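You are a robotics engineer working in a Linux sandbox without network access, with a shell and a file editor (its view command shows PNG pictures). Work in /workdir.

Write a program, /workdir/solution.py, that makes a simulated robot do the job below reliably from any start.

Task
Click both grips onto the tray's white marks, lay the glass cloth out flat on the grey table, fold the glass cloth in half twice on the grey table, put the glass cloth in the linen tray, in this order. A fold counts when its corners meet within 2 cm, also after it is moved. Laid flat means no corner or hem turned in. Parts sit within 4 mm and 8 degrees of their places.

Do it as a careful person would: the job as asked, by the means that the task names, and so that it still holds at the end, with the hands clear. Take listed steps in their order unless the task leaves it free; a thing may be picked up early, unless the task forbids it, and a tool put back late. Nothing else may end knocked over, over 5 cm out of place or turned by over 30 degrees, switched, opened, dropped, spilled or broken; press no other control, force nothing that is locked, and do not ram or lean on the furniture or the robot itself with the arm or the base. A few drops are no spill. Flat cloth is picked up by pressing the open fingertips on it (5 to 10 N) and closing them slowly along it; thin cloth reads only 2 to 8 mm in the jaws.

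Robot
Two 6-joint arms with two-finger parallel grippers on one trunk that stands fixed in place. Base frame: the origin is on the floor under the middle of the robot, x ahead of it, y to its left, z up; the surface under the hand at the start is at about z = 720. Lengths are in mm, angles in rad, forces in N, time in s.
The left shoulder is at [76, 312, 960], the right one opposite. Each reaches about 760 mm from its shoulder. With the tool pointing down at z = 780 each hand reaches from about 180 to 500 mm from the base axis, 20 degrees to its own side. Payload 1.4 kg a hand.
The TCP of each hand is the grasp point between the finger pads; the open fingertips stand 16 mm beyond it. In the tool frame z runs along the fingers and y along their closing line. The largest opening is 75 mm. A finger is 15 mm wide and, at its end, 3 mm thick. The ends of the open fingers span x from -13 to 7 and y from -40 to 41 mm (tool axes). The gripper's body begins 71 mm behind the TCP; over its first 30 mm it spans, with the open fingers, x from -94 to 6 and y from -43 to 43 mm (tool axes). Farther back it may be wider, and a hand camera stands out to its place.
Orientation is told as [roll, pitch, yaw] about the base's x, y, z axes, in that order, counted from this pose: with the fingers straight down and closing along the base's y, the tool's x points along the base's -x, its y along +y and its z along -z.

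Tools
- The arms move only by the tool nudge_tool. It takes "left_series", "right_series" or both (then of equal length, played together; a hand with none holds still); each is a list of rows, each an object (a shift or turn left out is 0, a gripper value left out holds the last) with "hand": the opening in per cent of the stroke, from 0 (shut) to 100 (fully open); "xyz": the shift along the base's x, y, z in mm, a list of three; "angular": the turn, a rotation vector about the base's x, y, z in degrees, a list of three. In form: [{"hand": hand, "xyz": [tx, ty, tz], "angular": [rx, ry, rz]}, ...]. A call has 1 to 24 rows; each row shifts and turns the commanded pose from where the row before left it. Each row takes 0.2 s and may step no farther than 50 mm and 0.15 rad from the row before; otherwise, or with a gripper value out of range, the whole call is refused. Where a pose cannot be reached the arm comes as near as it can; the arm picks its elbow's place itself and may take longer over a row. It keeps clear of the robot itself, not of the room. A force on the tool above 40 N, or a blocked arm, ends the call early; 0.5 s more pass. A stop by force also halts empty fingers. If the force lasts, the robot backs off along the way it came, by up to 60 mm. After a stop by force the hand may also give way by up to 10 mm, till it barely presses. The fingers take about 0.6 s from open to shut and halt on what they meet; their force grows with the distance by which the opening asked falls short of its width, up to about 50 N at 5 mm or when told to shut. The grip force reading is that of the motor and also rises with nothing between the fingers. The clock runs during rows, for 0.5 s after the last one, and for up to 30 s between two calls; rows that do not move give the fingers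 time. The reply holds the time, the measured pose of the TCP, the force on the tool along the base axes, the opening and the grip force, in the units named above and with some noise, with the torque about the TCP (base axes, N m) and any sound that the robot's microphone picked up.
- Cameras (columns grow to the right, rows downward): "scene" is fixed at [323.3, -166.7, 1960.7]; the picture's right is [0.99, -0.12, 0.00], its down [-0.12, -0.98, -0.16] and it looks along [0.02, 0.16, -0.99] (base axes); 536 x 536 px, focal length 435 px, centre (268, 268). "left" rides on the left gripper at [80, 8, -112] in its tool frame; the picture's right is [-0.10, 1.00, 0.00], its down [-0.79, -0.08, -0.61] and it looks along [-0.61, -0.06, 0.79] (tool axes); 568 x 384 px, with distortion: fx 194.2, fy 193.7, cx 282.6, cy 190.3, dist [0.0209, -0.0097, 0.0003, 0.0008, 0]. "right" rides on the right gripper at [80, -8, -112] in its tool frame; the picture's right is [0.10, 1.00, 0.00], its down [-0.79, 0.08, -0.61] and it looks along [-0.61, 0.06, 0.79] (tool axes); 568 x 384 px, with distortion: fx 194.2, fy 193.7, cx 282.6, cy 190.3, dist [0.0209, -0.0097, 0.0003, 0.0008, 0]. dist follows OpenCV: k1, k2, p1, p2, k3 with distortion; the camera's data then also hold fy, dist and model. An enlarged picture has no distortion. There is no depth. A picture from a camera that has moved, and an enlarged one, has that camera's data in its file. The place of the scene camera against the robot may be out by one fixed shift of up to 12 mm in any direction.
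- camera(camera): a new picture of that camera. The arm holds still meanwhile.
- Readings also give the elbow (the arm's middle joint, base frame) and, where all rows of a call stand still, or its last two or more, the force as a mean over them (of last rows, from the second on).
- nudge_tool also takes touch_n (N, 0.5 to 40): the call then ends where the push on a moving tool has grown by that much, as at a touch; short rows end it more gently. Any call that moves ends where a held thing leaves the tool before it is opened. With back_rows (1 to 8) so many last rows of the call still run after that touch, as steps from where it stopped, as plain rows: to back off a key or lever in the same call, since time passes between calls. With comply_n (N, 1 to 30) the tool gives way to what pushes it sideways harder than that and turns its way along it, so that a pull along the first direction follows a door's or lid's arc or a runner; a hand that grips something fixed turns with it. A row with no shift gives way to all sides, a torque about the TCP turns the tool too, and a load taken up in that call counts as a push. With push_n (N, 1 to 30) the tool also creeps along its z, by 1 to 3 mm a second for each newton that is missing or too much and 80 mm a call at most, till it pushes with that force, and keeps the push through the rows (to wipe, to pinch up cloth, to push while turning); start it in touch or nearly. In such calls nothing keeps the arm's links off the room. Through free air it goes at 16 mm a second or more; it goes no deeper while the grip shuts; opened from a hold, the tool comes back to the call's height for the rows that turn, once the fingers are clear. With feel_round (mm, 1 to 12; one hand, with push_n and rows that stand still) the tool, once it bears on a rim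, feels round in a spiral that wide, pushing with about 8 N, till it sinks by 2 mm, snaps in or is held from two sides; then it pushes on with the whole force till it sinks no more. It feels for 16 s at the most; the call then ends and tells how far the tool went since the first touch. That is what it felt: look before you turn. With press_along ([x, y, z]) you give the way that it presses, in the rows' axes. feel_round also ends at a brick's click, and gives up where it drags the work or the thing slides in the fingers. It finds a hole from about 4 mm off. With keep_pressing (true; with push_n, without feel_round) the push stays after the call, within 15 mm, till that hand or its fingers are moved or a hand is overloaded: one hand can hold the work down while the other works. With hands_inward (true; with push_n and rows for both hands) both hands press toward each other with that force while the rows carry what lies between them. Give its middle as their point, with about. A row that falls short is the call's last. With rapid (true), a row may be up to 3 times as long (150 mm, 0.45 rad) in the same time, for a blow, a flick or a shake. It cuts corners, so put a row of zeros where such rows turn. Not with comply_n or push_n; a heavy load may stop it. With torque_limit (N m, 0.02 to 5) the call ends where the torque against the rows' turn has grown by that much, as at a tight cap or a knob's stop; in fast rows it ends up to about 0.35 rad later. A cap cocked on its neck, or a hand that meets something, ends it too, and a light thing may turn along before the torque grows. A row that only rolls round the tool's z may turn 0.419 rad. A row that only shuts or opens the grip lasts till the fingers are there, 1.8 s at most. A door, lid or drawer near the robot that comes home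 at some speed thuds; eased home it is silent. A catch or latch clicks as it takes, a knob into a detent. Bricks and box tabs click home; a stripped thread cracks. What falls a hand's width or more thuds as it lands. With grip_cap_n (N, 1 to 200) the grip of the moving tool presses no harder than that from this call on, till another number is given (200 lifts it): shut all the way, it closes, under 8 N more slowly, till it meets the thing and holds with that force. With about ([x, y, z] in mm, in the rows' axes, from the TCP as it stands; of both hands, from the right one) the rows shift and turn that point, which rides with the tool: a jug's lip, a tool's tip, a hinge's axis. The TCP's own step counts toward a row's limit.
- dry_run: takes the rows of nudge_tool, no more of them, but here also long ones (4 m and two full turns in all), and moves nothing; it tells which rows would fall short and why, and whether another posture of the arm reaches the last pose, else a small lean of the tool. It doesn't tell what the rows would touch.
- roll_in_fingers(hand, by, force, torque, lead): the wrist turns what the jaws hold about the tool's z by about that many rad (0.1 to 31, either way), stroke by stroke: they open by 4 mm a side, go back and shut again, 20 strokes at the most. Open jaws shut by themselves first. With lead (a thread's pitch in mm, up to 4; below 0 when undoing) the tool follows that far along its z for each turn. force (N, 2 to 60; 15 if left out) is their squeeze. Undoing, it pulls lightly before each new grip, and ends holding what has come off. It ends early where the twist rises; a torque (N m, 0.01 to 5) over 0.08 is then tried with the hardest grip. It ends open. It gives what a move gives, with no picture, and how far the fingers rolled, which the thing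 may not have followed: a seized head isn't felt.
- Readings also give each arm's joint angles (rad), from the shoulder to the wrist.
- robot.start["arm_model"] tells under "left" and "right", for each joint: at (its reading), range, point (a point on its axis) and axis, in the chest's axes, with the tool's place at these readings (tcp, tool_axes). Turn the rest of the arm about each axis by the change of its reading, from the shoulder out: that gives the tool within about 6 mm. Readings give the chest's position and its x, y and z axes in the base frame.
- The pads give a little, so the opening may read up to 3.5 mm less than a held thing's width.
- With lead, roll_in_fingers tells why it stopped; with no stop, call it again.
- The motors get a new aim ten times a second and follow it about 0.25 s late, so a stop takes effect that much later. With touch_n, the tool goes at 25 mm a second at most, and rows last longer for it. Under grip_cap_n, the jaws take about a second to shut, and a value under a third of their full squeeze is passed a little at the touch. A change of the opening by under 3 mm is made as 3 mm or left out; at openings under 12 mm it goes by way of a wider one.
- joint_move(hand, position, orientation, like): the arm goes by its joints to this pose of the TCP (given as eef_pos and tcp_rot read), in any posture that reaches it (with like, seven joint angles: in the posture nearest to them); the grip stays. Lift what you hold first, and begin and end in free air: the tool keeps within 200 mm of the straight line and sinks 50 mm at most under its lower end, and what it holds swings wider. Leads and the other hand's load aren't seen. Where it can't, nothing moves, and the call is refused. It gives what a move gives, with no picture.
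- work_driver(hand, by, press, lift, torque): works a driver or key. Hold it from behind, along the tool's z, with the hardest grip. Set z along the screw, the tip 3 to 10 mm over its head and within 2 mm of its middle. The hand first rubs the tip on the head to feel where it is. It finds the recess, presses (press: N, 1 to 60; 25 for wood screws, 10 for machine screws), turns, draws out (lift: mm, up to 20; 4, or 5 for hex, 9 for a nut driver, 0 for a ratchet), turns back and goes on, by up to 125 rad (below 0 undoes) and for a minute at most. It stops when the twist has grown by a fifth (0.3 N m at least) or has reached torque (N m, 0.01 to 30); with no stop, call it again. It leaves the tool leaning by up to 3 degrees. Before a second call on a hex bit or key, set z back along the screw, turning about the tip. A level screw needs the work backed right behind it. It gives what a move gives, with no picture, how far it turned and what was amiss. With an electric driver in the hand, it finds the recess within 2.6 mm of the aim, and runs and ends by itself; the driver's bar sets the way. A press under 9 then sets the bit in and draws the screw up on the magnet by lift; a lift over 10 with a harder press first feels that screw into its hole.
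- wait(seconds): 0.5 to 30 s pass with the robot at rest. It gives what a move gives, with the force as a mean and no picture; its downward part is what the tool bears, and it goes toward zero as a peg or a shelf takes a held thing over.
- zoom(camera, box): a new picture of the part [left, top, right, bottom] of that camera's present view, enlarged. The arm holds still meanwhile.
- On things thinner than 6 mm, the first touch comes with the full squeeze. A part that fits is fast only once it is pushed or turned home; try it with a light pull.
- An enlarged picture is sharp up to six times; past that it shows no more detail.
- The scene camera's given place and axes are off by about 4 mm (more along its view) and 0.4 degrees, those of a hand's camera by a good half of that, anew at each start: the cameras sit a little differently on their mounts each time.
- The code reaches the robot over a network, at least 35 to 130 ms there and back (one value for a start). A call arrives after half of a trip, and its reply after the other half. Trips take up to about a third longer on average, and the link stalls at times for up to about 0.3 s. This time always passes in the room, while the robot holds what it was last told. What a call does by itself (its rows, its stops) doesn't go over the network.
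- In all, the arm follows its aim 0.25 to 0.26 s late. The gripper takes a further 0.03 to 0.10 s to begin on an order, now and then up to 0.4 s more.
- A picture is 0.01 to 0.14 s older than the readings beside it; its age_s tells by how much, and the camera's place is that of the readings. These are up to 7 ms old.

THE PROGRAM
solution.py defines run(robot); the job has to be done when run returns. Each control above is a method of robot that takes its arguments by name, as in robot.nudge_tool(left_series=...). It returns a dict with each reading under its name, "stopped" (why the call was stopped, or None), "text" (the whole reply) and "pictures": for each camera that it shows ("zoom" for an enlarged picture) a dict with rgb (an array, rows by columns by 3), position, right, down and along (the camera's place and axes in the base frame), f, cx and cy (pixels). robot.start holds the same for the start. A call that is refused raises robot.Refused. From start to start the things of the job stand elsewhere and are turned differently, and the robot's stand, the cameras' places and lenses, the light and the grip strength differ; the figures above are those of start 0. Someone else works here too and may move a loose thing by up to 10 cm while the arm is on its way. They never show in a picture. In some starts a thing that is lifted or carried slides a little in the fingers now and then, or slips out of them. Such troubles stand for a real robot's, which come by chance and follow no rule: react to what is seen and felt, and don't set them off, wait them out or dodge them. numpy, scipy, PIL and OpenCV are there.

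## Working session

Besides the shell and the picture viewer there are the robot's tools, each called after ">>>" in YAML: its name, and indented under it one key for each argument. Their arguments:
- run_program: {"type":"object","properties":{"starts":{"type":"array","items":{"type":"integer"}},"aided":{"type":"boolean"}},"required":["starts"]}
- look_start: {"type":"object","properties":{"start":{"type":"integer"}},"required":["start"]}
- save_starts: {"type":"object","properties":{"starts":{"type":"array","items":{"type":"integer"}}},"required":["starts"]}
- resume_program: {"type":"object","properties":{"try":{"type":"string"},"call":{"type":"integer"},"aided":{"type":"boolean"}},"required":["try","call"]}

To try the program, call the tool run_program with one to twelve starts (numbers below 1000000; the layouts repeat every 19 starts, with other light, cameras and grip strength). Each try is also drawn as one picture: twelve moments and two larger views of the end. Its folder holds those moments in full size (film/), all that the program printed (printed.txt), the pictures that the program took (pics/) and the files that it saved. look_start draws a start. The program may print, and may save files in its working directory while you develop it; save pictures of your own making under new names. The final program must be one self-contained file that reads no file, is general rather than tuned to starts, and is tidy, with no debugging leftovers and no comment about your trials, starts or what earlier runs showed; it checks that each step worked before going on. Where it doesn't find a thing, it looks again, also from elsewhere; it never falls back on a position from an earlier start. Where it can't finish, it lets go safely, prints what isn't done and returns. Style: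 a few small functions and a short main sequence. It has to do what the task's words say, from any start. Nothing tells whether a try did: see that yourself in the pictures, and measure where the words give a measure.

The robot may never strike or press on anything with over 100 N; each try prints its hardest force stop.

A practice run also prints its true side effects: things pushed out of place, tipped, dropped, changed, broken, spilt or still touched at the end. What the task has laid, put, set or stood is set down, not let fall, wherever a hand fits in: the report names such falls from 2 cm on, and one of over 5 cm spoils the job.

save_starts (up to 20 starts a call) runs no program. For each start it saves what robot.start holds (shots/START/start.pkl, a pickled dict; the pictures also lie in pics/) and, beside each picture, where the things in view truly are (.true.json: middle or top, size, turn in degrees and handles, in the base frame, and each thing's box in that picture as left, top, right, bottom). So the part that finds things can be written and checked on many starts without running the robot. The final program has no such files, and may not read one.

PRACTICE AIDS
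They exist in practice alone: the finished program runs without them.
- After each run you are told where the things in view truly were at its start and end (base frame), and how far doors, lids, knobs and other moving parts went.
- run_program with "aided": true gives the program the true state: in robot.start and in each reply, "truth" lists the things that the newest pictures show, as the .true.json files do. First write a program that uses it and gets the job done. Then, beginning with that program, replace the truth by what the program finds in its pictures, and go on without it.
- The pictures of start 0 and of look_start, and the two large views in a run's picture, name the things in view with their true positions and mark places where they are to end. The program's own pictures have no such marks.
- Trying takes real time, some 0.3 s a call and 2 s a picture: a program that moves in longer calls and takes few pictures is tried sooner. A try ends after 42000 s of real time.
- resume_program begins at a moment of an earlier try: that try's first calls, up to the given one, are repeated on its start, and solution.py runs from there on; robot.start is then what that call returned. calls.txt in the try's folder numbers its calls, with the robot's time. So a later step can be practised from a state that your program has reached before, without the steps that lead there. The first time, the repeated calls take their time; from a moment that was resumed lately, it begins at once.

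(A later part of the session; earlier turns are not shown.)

View /workdir/m.png

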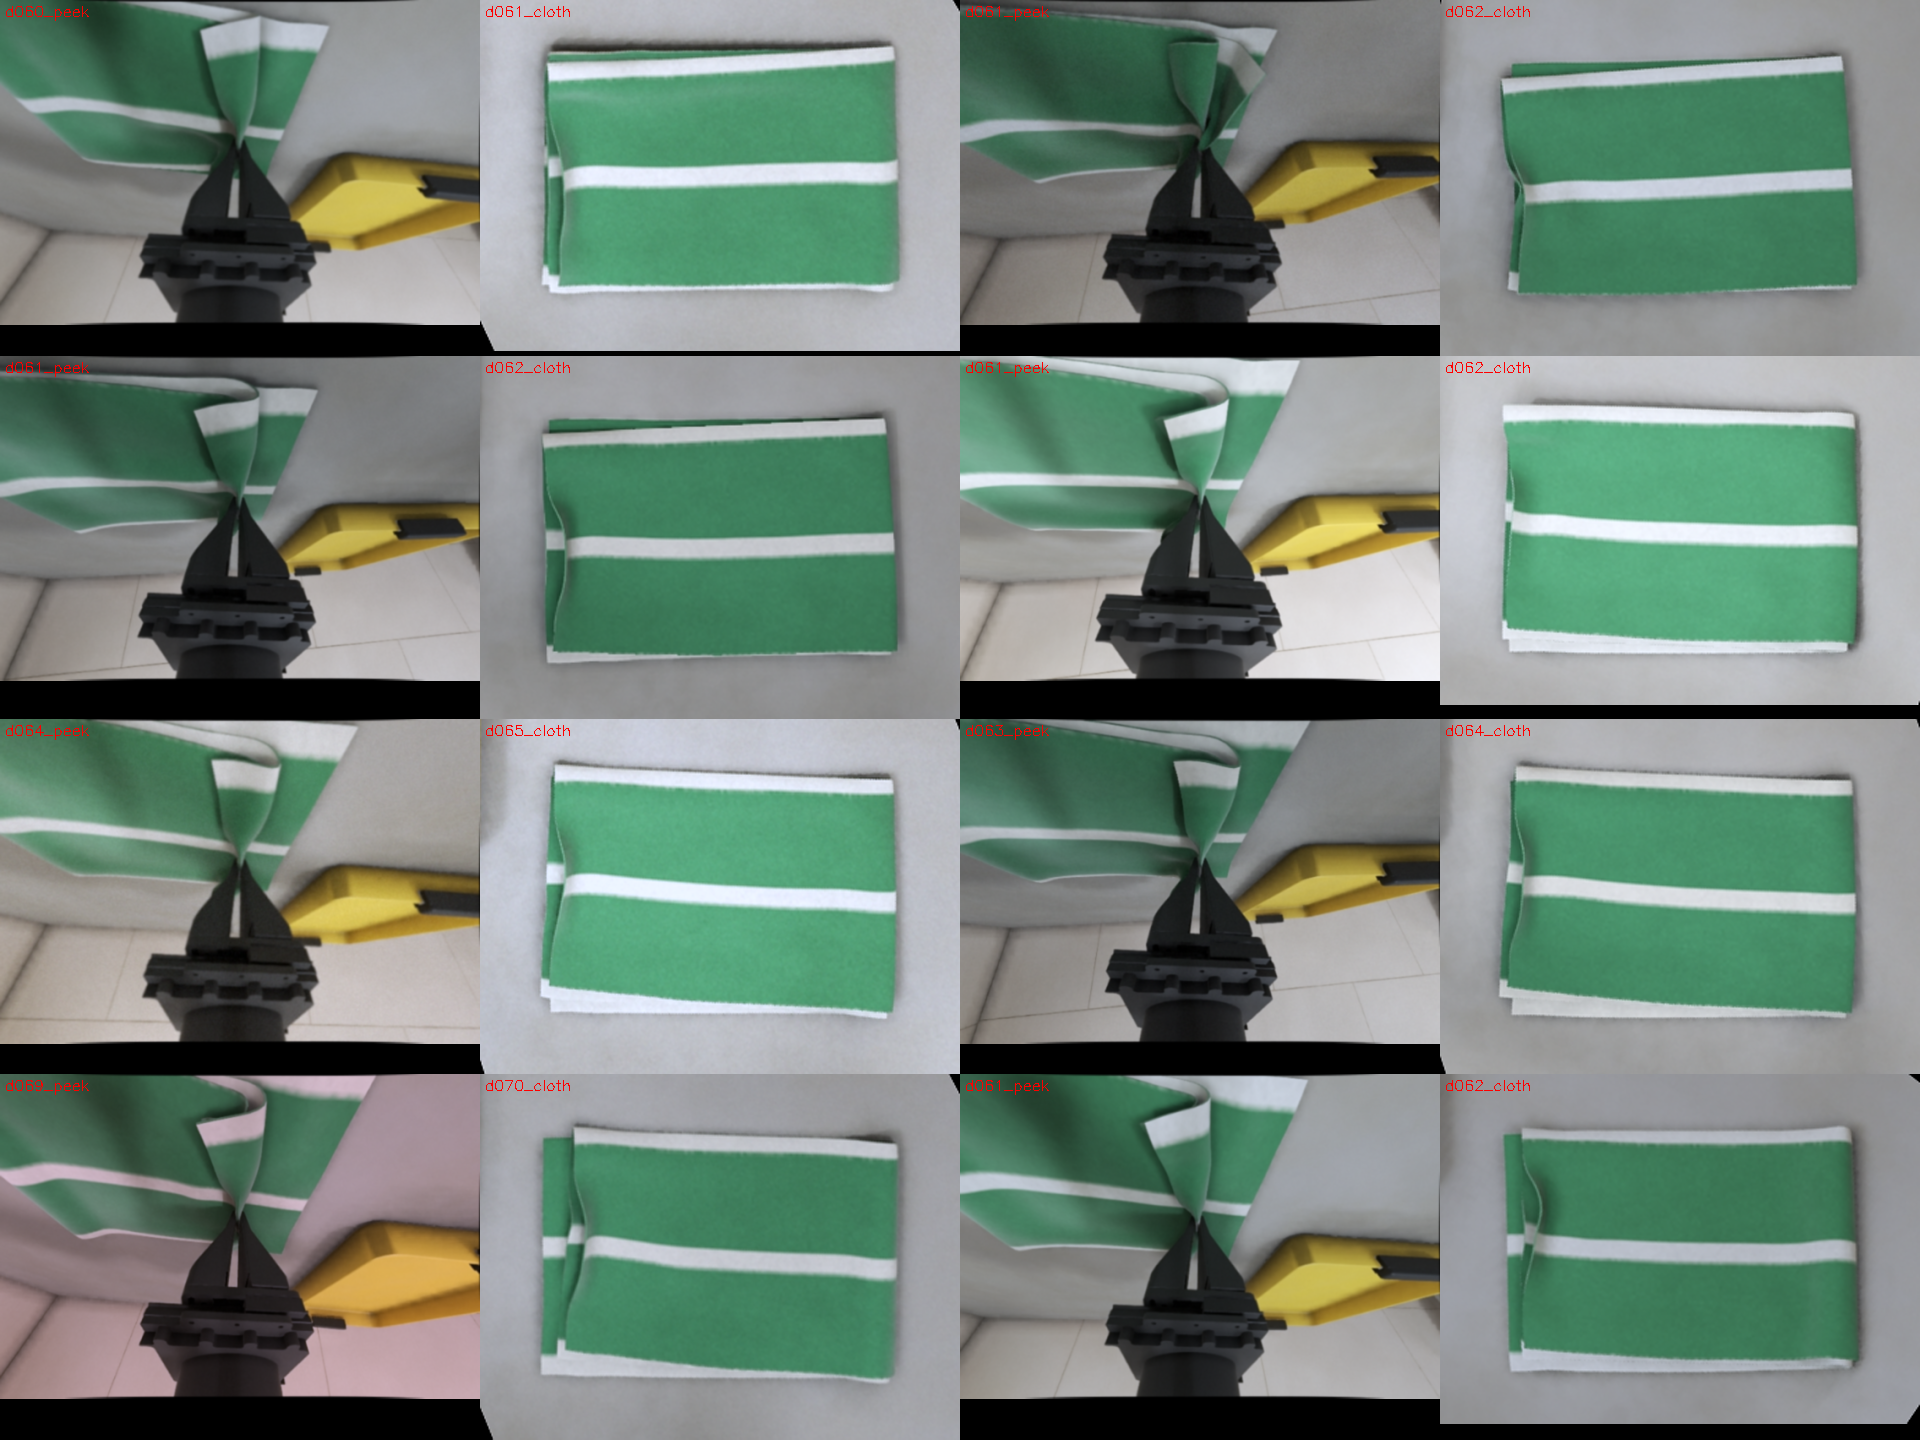

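```bash
cd /workdir && wc -l src/*.py && cat src/1_core.py src/6_main.py
```

```text
   73 src/0_dev.py
  387 src/1_core.py
  148 src/2_vision.py
  275 src/3_tray.py
  108 src/4_see.py
  553 src/5_cloth.py
   93 src/6_main.py
 1637 total
"""Click two grips onto a tray, spread a glass cloth, fold it twice and lay it in the tray.

All places are in the frame of the scene camera's picture. The hand cameras are matched against what
that picture shows, and a running estimate of the arms' joint errors turns such places into commands.
"""
import copy
from collections import namedtuple
from contextlib import suppress
from itertools import product

import cv2
import numpy as np
from scipy import ndimage
from scipy.spatial import cKDTree
from scipy.spatial.transform import Rotation

np.set_printoptions(precision=1, suppress=True, linewidth=170)  # DEV
HANDS = ("left", "right")
UP = np.array([0.0, 0.0, 1.0])
TOOL_DOWN = np.diag([-1.0, 1.0, -1.0])
TABLE = 720.0
TIP = 16.5  # from the TCP down to where the fingertips touch
STROKE = 75.0
TRUNK = 238.0  # how far ahead an upright wrist has to stay to clear the robot
JOINT_STIFFNESS = np.array([70.0, 70.0, 70.0, 8.7, 8.7, 8.7])  # N m per rad

Pose = namedtuple("Pose", "pos rot")
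norm = np.linalg.norm


class Trouble(Exception):
    """A step did not go as planned."""


# ---------------------------------------------------------------- geometry

def unit(vector):
    return np.asarray(vector, float) / (norm(vector) + 1e-12)


def turn(rotation_vector):
    return cv2.Rodrigues(np.asarray(rotation_vector, float))[0]


def turn_between(start, end):
    return Rotation.from_matrix(end @ start.T).as_rotvec()


def heading(degrees):
    return np.array([np.cos(np.radians(degrees)), np.sin(np.radians(degrees)), 0.0])


def bearing(vector):
    return np.degrees(np.arctan2(vector[1], vector[0]))


def wrap(degrees, period=360.0):
    return (degrees + period / 2) % period - period / 2


def at(place, z):
    return np.array([place[0], place[1], z], float)


def raised(pose, height):
    return Pose(pose.pos + height * UP, pose.rot)


def facing(degrees, lean=0.0):
    """The tool with its camera behind it and its fingers leaning toward a bearing; it closes across that."""
    return turn(np.radians(degrees) * UP) @ turn([0.0, -np.radians(lean), 0.0]) @ TOOL_DOWN


# ---------------------------------------------------------------- the robot

class Arm:
    """Kinematics of one arm."""

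    def __init__(self, model, chest):
        self.real = [i for i, axis in enumerate(model["axis"]) if norm(axis) > 0.5]
        self.home = np.array(model["at"])[self.real]
        self.low, self.high = np.array(model["range"])[self.real].T
        self.points = np.array(model["point"])[self.real] + chest
        self.axes = np.array([unit(model["axis"][i]) for i in self.real])
        self.tool = Pose(np.array(model["tcp"]) + chest, np.array(model["tool_axes"]).T)

    def forward(self, joints):
        """The tool's pose, and its shift and turn per rad of each joint."""
        rot, shift, points, axes = np.eye(3), np.zeros(3), [], []
        for axis, point, angle in zip(self.axes, self.points, joints - self.home):
            points.append(rot @ point + shift)
            axes.append(rot @ axis)
            step = turn(axis * angle)
            shift, rot = shift + rot @ (point - step @ point), rot @ step
        pose = Pose(rot @ self.tool.pos + shift, rot @ self.tool.rot)
        return pose, np.vstack([np.cross(axes, pose.pos - np.array(points)).T, np.array(axes).T])

    def solve(self, pose, margin=0.0):
        """The joint angles that come nearest to a pose, and whether they reach it."""
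        low, high = self.low + margin * np.array([1, 1, 5, 1, 1, 1]), self.high - margin
        scale = np.repeat([1.0, 200.0], 3)
        joints = self.home.copy()
        for _ in range(25):
            now, slopes = self.forward(joints)
            miss, slopes = scale * np.r_[pose.pos - now.pos, turn_between(now.rot, pose.rot)], scale[:, None] * slopes
            if norm(miss) < 0.3:
                return joints, True
            step = np.linalg.solve(slopes.T @ slopes + 30 * np.eye(6), slopes.T @ miss)
            joints = np.clip(joints + step * min(1.0, 0.5 / np.abs(step).max()), low, high)
        return joints, False


class Calibration:
    """A Kalman filter for both arms' joint errors and the scene camera's shift."""

    FIRST = np.radians([0.7, 0.7, 1.0, 2.5, 2.0, 2.5])
    DRIFT = np.radians([0.25, 0.25, 0.35, 0.9, 0.6, 0.6])
    SWUNG = np.radians([0.0, 0.0, 0.0, 3.5, 2.0, 1.0])  # the play in a wrist that has been swung far round

    def __init__(self):
        self.state = np.zeros(15)
        self.spread = np.diag(np.r_[self.FIRST, self.FIRST, 9.0, 9.0, 1.5] ** 2)
        self.posture = {}

    @staticmethod
    def effect(hand, slopes):
        blocks = [slopes * (hand == other) for other in HANDS]
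        return np.hstack(blocks + [np.eye(6, 3)])

    def error(self, hand, slopes):
        return self.effect(hand, slopes) @ self.state

    def doubt(self, hand, joints, slopes):
        """The covariance of the error at a new posture."""
        share = min(1.0, 0.1 + norm(joints - self.posture.get(hand, joints)))
        self.posture[hand] = joints
        own = np.arange(6) + 6 * HANDS.index(hand)
        self.spread[own, own] += share * self.DRIFT ** 2
        effect = self.effect(hand, slopes)
        return effect @ self.spread @ effect.T

    def loosened(self, hand, play):
        """A copy that allows for more play in a hand's joints."""
        other, own = copy.deepcopy(self), np.arange(6) + 6 * HANDS.index(hand)
        other.spread[own, own] += play ** 2
        return other

    def learn(self, hand, slopes, change, before, after):
        gain = self.spread @ self.effect(hand, slopes).T @ np.linalg.inv(before)
        self.state += gain @ change
        self.spread -= gain @ (before - after) @ gain.T


class Rig:
    """The robot with its commanded poses, its latest readings and its calibration."""

    def __init__(self, robot):
        self.robot, self.now = robot, robot.start
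        RIG[:] = [self]  # DEV
        if "left_eef_pos" not in self.now:  # DEV
            self.now = robot.wait(seconds=0.5)  # DEV
        if "scene" not in robot.start["pictures"]:  # DEV
            robot.start["pictures"]["scene"] = robot.camera(camera="scene")["pictures"]["scene"]  # DEV
        self.scene = View(robot.start["pictures"]["scene"])
        self.casts = {"scene": self.scene.cast * colour_cast(self.scene.sample(grid(at((480, -20), TABLE), (200, 380), step=2)))}
        self.arms = {h: Arm(robot.start["arm_model"][h], np.array(self.now["chest position"])) for h in HANDS}
        self.aim = {h: self.read(h) for h in HANDS}
        self.trim = {h: np.zeros(6) for h in HANDS}  # what the joints' sag and friction take from a command just now
        self.jolted = set()  # hands whose command is not known well since a stop
        self.mount = {h: np.zeros(3) for h in HANDS}  # how far each camera sits off its given place, in tool axes
        self.clicks = 0
        self.calibration = Calibration()

    def read(self, hand):
        rot = Rotation.from_euler("xyz", self.now[hand + "_tcp_rot"]).as_matrix() @ TOOL_DOWN
        return Pose(np.array(self.now[hand + "_eef_pos"]), rot)

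    def joints(self, hand):
        return np.array(self.now[hand + "_joint angles"])[self.arms[hand].real]

    def width(self, hand):
        return self.now[hand + "_grip_width"]

    def error(self, hand, joints):
        return self.calibration.error(hand, self.arms[hand].forward(joints)[1])

    def pose(self, hand):
        """Where the tool truly is, as far as is known."""
        read, error = self.read(hand), self.error(hand, self.joints(hand))
        return Pose(read.pos + error[:3], turn(error[3:]) @ read.rot)

    def command(self, hand, pose, load=(0.0, 0.0, 0.0)):
        """The command that brings the tool truly to a pose, also where a load (N) acts on its fingertips."""
        arm = self.arms[hand]
        slopes = arm.forward(arm.solve(pose)[0])[1]
        torques = slopes.T @ np.r_[load, np.cross(-TIP * UP, load)] / 1000
        change = self.trim[hand] - self.calibration.error(hand, slopes) - slopes @ (torques / JOINT_STIFFNESS)
        return Pose(pose.pos + change[:3], turn(change[3:]) @ pose.rot)

    def reaches(self, hand, pose, load=(0.0, 0.0, 0.0)):
        goal = self.command(hand, pose, load)
        overhang = 42 * max(0.0, -goal.rot[0, 0]) + 105 * min(goal.rot[0, 2], 0.55)
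        beside = abs((goal.pos + goal.rot @ (94, 0, -112))[1]) > 520  # the camera is past the trunk's end
        return (beside or goal.pos[0] - overhang > TRUNK) and self.arms[hand].solve(goal, 0.08)[1]

    def play(self, rows, **options):
        """Send rows; a refusal, a stop, a slip or a row that falls short is trouble."""
        for first in range(0, len(next(iter(rows.values()))), 24):
            try:
                self.now = self.robot.nudge_tool(**{h + "_series": r[first:first + 24] for h, r in rows.items()}, **options)
            except self.robot.Refused as refusal:
                self.now = {**self.now, "stopped": f"refused: {refusal}", "text": ""}
            notes(self.now)  # DEV
            self.clicks += any(line.startswith("heard") and ("snap" in line or "click" in line) for line in self.now["text"].splitlines())
            if self.now["stopped"] or "out of reach" in self.now["text"]:
                self.aim.update({h: self.read(h) for h in rows})
                self.jolted.update(rows)
                raise Trouble(self.now["stopped"] or "a place is out of reach")

    def steer(self, paths, step=30.0, openings=(), **options):
        """Play paths of commanded poses, at most step mm a row, with an opening of the jaws for each pose if given."""
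        rows = {h: [] for h in paths}
        for index, goals in enumerate(zip(*paths.values())):
            legs = {h: (goal.pos - self.aim[h].pos, turn_between(self.aim[h].rot, goal.rot)) for h, goal in zip(paths, goals)}
            count = int(max(max(norm(shift) / step, norm(spin) / min(0.14, 0.006 * step)) for shift, spin in legs.values())) + 1
            jaws = {"hand": 100 * openings[index] / STROKE} if len(openings) else {}
            for hand, (shift, spin) in legs.items():
                rows[hand] += [{"xyz": (shift / count).tolist(), "angular": np.degrees(spin / count).tolist(), **jaws}] * count
            self.aim.update(zip(paths, goals))
        self.play(rows, **options)

    def move(self, paths, step=30.0, load=(0.0, 0.0, 0.0), **options):
        """Move hands together through true poses: one pose or a list of them for each."""
        paths = {h: [path] if isinstance(path, Pose) else path for h, path in paths.items()}
        self.steer({h: [self.command(h, pose, load) for pose in path] for h, path in paths.items()}, step, **options)

    def travel(self, goals):
        """Move hands through free air the way that their joints turn, rising or sinking evenly."""
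        paths = {}
        for hand, goal in goals.items():
            arm, start = self.arms[hand], self.pose(hand)
            self.trim[hand] = np.zeros(6)
            if hand in self.jolted:
                self.jolted.remove(hand)
                self.aim[hand] = self.read(hand)
            first, last = arm.solve(start)[0], arm.solve(goal)[0]
            between = {share: arm.forward(first + share * (last - first))[0] for share in (0.25, 0.5, 0.75)}
            paths[hand] = [Pose(at(pose.pos, start.pos[2] + share * (goal.pos - start.pos)[2]), pose.rot) for share, pose in between.items()] + [goal]
        self.move(paths, step=48)

    def settle(self, goals, within=1.0, tries=4):
        """Go to poses in free air and work off what the soft joints fall short of them."""
        self.move(goals, step=15)
        for _ in range(tries):
            misses = {h: np.r_[goal.pos - self.pose(h).pos, turn_between(self.pose(h).rot, goal.rot)] for h, goal in goals.items()}
            if all(norm(miss[:3]) < within and norm(miss[3:]) < 0.009 * within for miss in misses.values()):
                return
            for hand, miss in misses.items():
                self.trim[hand] += 0.9 * miss
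            self.move(goals)

    def press(self, goals, force):
        """Bear down on what the tools rest on at these poses, without skidding."""
        self.move(goals, step=7, load=force * UP)

    def rests_at(self, hand, goal, fingers=2):
        """Correct the calibration by a tool that rests at a goal's height, and on two fingers at its slope; gives by how much it was off."""
        joints, pose = self.joints(hand), self.pose(hand)
        slopes = self.arms[hand].forward(joints)[1]
        before = self.calibration.doubt(hand, joints, slopes)
        felt = np.array([np.r_[UP, 0, 0, 0], np.r_[0, 0, 0, np.cross(pose.rot[:, 1], UP)]])
        miss = np.array([goal.pos[2] - pose.pos[2], goal.rot[2, 1] - pose.rot[2, 1]])
        gain = before @ felt.T @ np.linalg.inv(felt @ before @ felt.T + np.diag([0.4, 0.002 if fingers == 2 else 1.0]) ** 2)
        self.calibration.learn(hand, slopes, gain @ miss, before, before - gain @ felt @ before)
        return miss

    def unload(self, hands):
        """Take the push off the tools, so that they cannot spring forward."""
        with suppress(Trouble):
            self.steer({h: [raised(self.read(h), 2)] for h in hands}, step=20)

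    def jaws(self, hands, *openings, **options):
        self.play({h: [{"hand": 100 * mm / STROKE} for mm in openings] for h in hands}, **options)

    def enlarge(self, camera, view, centre, half):
        """An enlarged picture of a square on the table, of which a view shows the whole."""
        corners = view.pixels([at(centre, TABLE) + 1.2 * half * heading(angle) for angle in range(0, 360, 30)])
        size = np.array(view.image.shape[1::-1])
        span = int(min(np.ptp(corners, axis=0).max(), size.min()))
        left, top = np.clip(corners.mean(0) - span / 2, 0, size - span).astype(int).tolist()
        reply = self.robot.zoom(camera=camera, box=[left, top, left + span, top + span])
        self.truth = reply.get("truth")  # DEV
        return View(reply["pictures"]["zoom"], self.casts.get(camera))

    def look(self, centre, half):
        return self.enlarge("scene", self.scene, centre, half)

    def placed(self, hand, view):
        """A picture of a hand's camera, placed where that camera truly is."""
        read = self.read(hand)
        view = view.moved(read.pos, np.r_[read.rot @ self.mount[hand], 0, 0, 0])
        return view.moved(read.pos, self.error(hand, self.joints(hand)))

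    def glance(self, hand):
        reply = self.robot.camera(camera=hand)
        self.truth = reply.get("truth")  # DEV
        return self.placed(hand, View(reply["pictures"][hand]))

    def peer(self, hand, centre, half):
        return self.placed(hand, self.enlarge(hand, self.glance(hand), centre, half))

    def sight_fingers(self, hand):
        """Learn how a camera sits on its hand from where it shows the tip of the shut fingers."""
        self.jaws([hand], 0)
        view, pose, steps = self.glance(hand), self.pose(hand), np.arange(-12, 12.1, 0.25)
        tip, across = pose.pos + pose.rot @ [5.0, 0.0, 15.3], pose.rot[:, 1]
        down = np.cross(unit(tip - view.centre), across)
        light = view.sample(tip + steps[:, None, None] * down + steps[None, :, None] * across).max(-1)
        dark = biggest(light < np.sqrt(np.percentile(light, 2) * np.median(light)))
        top = np.argmax(dark.sum(1) > 8)
        end = dark[top + 6:top + 18]
        print("   fingers", hand, steps[top], (end * steps).sum() / end.sum(), end.sum() / 48)  # DEV
        if abs(steps[top]) < 7 and 3.5 < end.sum() / 48 < 6.5:
            self.mount[hand] -= (steps[top] * down + (end * steps).sum() / end.sum() * across) @ pose.rot

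    def locate(self, hand, outline, colour):
        """Correct the calibration by matching a hand's picture to a known outline; gives the corrected picture."""
        view, pose, joints = self.glance(hand), self.pose(hand), self.joints(hand)
        places, normals = borders(colour(view.image))
        clear = clear_of_fingers(view, pose, self.width(hand), places)
        slopes, (points, tangents) = self.arms[hand].forward(joints)[1], outline(view)

        def match(play):
            calibration = self.calibration.loosened(hand, play)
            before = calibration.doubt(hand, joints, slopes)
            change, after, fitted = align(places[clear], normals[clear], lambda change: drawn(view.moved(pose.pos, change), points, tangents), before)
            calibration.learn(hand, slopes, change, before, after)
            calibration.dev = (change, after, fitted, clear.sum(), before)  # DEV
            return fitted * (change @ np.linalg.solve(before, change) < 45), change, calibration

        strict, loose = match(0.0), match(2 * Calibration.FIRST)
        fitted, change, calibration = loose if loose[0] > 1.15 * strict[0] else strict
        show_fit(self, hand, view.moved(pose.pos, change), points, *calibration.dev)  # DEV
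        if calibration is loose[2]: print("   LOOSE", strict[0], loose[0])  # DEV
        if fitted < 60:
            raise Trouble("the hand camera does not see things where they were")
        self.calibration = calibration
        return view.moved(pose.pos, change)


PARKED = {"left": Pose(np.array([170.0, 520.0, 960.0]), facing(30)), "right": Pose(np.array([130.0, -80.0, 1010.0]), facing(75, 14))}
LOOKOUT = {"right": Pose(np.array([310.0, -170.0, 1055.0]), facing(0, 15)), "left": Pose(np.array([310.0, 290.0, 1055.0]), facing(0, 15))}


def park(rig, hands=HANDS):
    """Take hands up and out of the scene camera's way."""
    poses = {h: rig.pose(h) for h in hands}
    with suppress(Trouble):
        rig.move({h: Pose(at(pose.pos, max(pose.pos[2], 830)), pose.rot) for h, pose in poses.items()}, step=40)
    rig.travel({h: PARKED[h] for h in hands})


def let_go(rig, hands):
    """Open hands where they are, and park them."""
    opening = max(40, *(rig.width(h) for h in hands))
    for _ in range(4):
        rig.unload(hands)
        with suppress(Trouble):
            rig.jaws(hands, opening)
        if min(rig.width(h) for h in hands) > opening - 5:
            break
    park(rig, hands)


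def search(rig, find, *args):
    """Let a function find its thing with the scene camera or else with a hand's, from high over the table."""
    for hand, lookout in LOOKOUT.items():
        with suppress(Trouble):
            return find(rig.look, *args)
        print("   SEARCH", find.__name__, hand)  # DEV
        rig.jaws([hand], STROKE)
        rig.travel({hand: lookout})
        view = rig.glance(hand)
        park(rig, [hand])
        with suppress(Trouble):
            return find(lambda centre, half: view, *args)
    return find(rig.look, *args)


# ---------------------------------------------------------------- the job

def make_room(rig):
    """Slide the tray away along the table's left edge; gives that edge's y."""
    tray = search(rig, find_tray)
    edge = search(rig, left_edge, tray)
    print("   edges", edge, [(t["top"][0] - 390, t["top"][1] + 475) for t in true_things(rig, "grey table")])  # DEV
    sight_tray(rig, tray)
    bring_tray(rig, Tray(np.array([LANE + 276, min(edge - 132, 378)]), 0.0, ()))
    return edge


def fold_and_stow(rig):
    """Look at the cloth and take the step that its shape calls for, till it lies folded in the tray."""
    make_room = (lambda rig: rig.resumed[0]) if hasattr(rig, "resumed") else globals()["make_room"]  # DEV
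    edge, folds = make_room(rig), 0
    folds = rig.resumed[1] if hasattr(rig, "resumed") else 0  # DEV
    spreads = 0  # DEV
    for step in range(18):
        try:
            tray, cloth = search(rig, find_tray), search(rig, Cloth)
            dump(rig)  # DEV
            middle = min(-45, tray.right_edge() - 290)
            print("   box", cloth.centre, cloth.size, round(cloth.line, 1), "folds", folds, "edge", edge)  # DEV
            if tray.level_under(cloth.centre) == FLOOR:
                if not cloth.measures(PACKET, 24):
                    print("Not done: the cloth is in the tray, but its folds have slipped.")
                return
            if folds >= 2 and cloth.measures(PACKET, 30 * (folds - 1)):
                print("   rolled", rolled_back(cloth))  # DEV
                if folds == 2 and rolled_back(cloth) > 48:
                    print("STEP unroll")  # DEV
                    unrolls = locals().get("unrolls", 0) + 1  # DEV
                    if unrolls > 3: break  # DEV
                    unroll(rig, cloth)
                elif folds == 2:
                    folds = 3
                    print("STEP uncurl")  # DEV
                    uncurl(rig, cloth)
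                elif cloth.point(0, 1)[1] < edge + 14:
                    print("STEP slide")  # DEV
                    slide_to_edge(rig, cloth, edge)
                else:
                    print("STEP stow")  # DEV
                    stows = locals().get("stows", 0) + 1  # DEV
                    if stows > 2: break  # DEV
                    take_packet(rig, tray, at((cloth.point(0, 1)[0] - 9, edge), TABLE))
                    lay_in_tray(rig, tray)
            elif folds and cloth.measures(STRIP, 18):
                folds = 2
                print("STEP fold2")  # DEV
                second_fold(rig, cloth, tray)
            elif lies_flat(rig, cloth, 12 if step < 5 else 22):
                folds = 1
                print("STEP fold1")  # DEV
                first_fold(rig, cloth, middle)
            else:
                spreads += 1  # DEV
                if spreads > 6: break  # DEV
                folds = 0
                print("STEP spread")  # DEV
                spread_further(rig, cloth, middle)
        except Trouble as trouble:
            print(f"Looking again: {trouble}.")
            if "no two corners" in str(trouble): break  # DEV
            set_down(rig)
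    raise Trouble(("it does not lie flat", "the first fold failed", "the second fold failed", "it is folded, but still on the table")[folds])


def attempt(rig, what, step, *args):
    """Give what a step gives, or True; where it fails, let go and say what is not done."""
    try:
        return step(rig, *args) or True
    except Trouble as trouble:
        print(f"Not done: {what} ({trouble}).")
        builtins.print("FAILED", what, trouble)  # DEV
        with suppress(Trouble):
            set_down(rig)
        return False


def run(robot):
    rig = Rig(robot)
    with suppress(Trouble):
        park(rig)
    if home := attempt(rig, "any part of the job", search, find_tray):
        if attempt(rig, "clicking on both grips, and all work on the cloth", fit_grips):
            attempt(rig, "folding the cloth and putting it in the tray", fold_and_stow)
        print("STEP home")  # DEV
        attempt(rig, "putting the tray back in its place", bring_tray, home, 18)
        Cloth(rig.look)  # DEV
```

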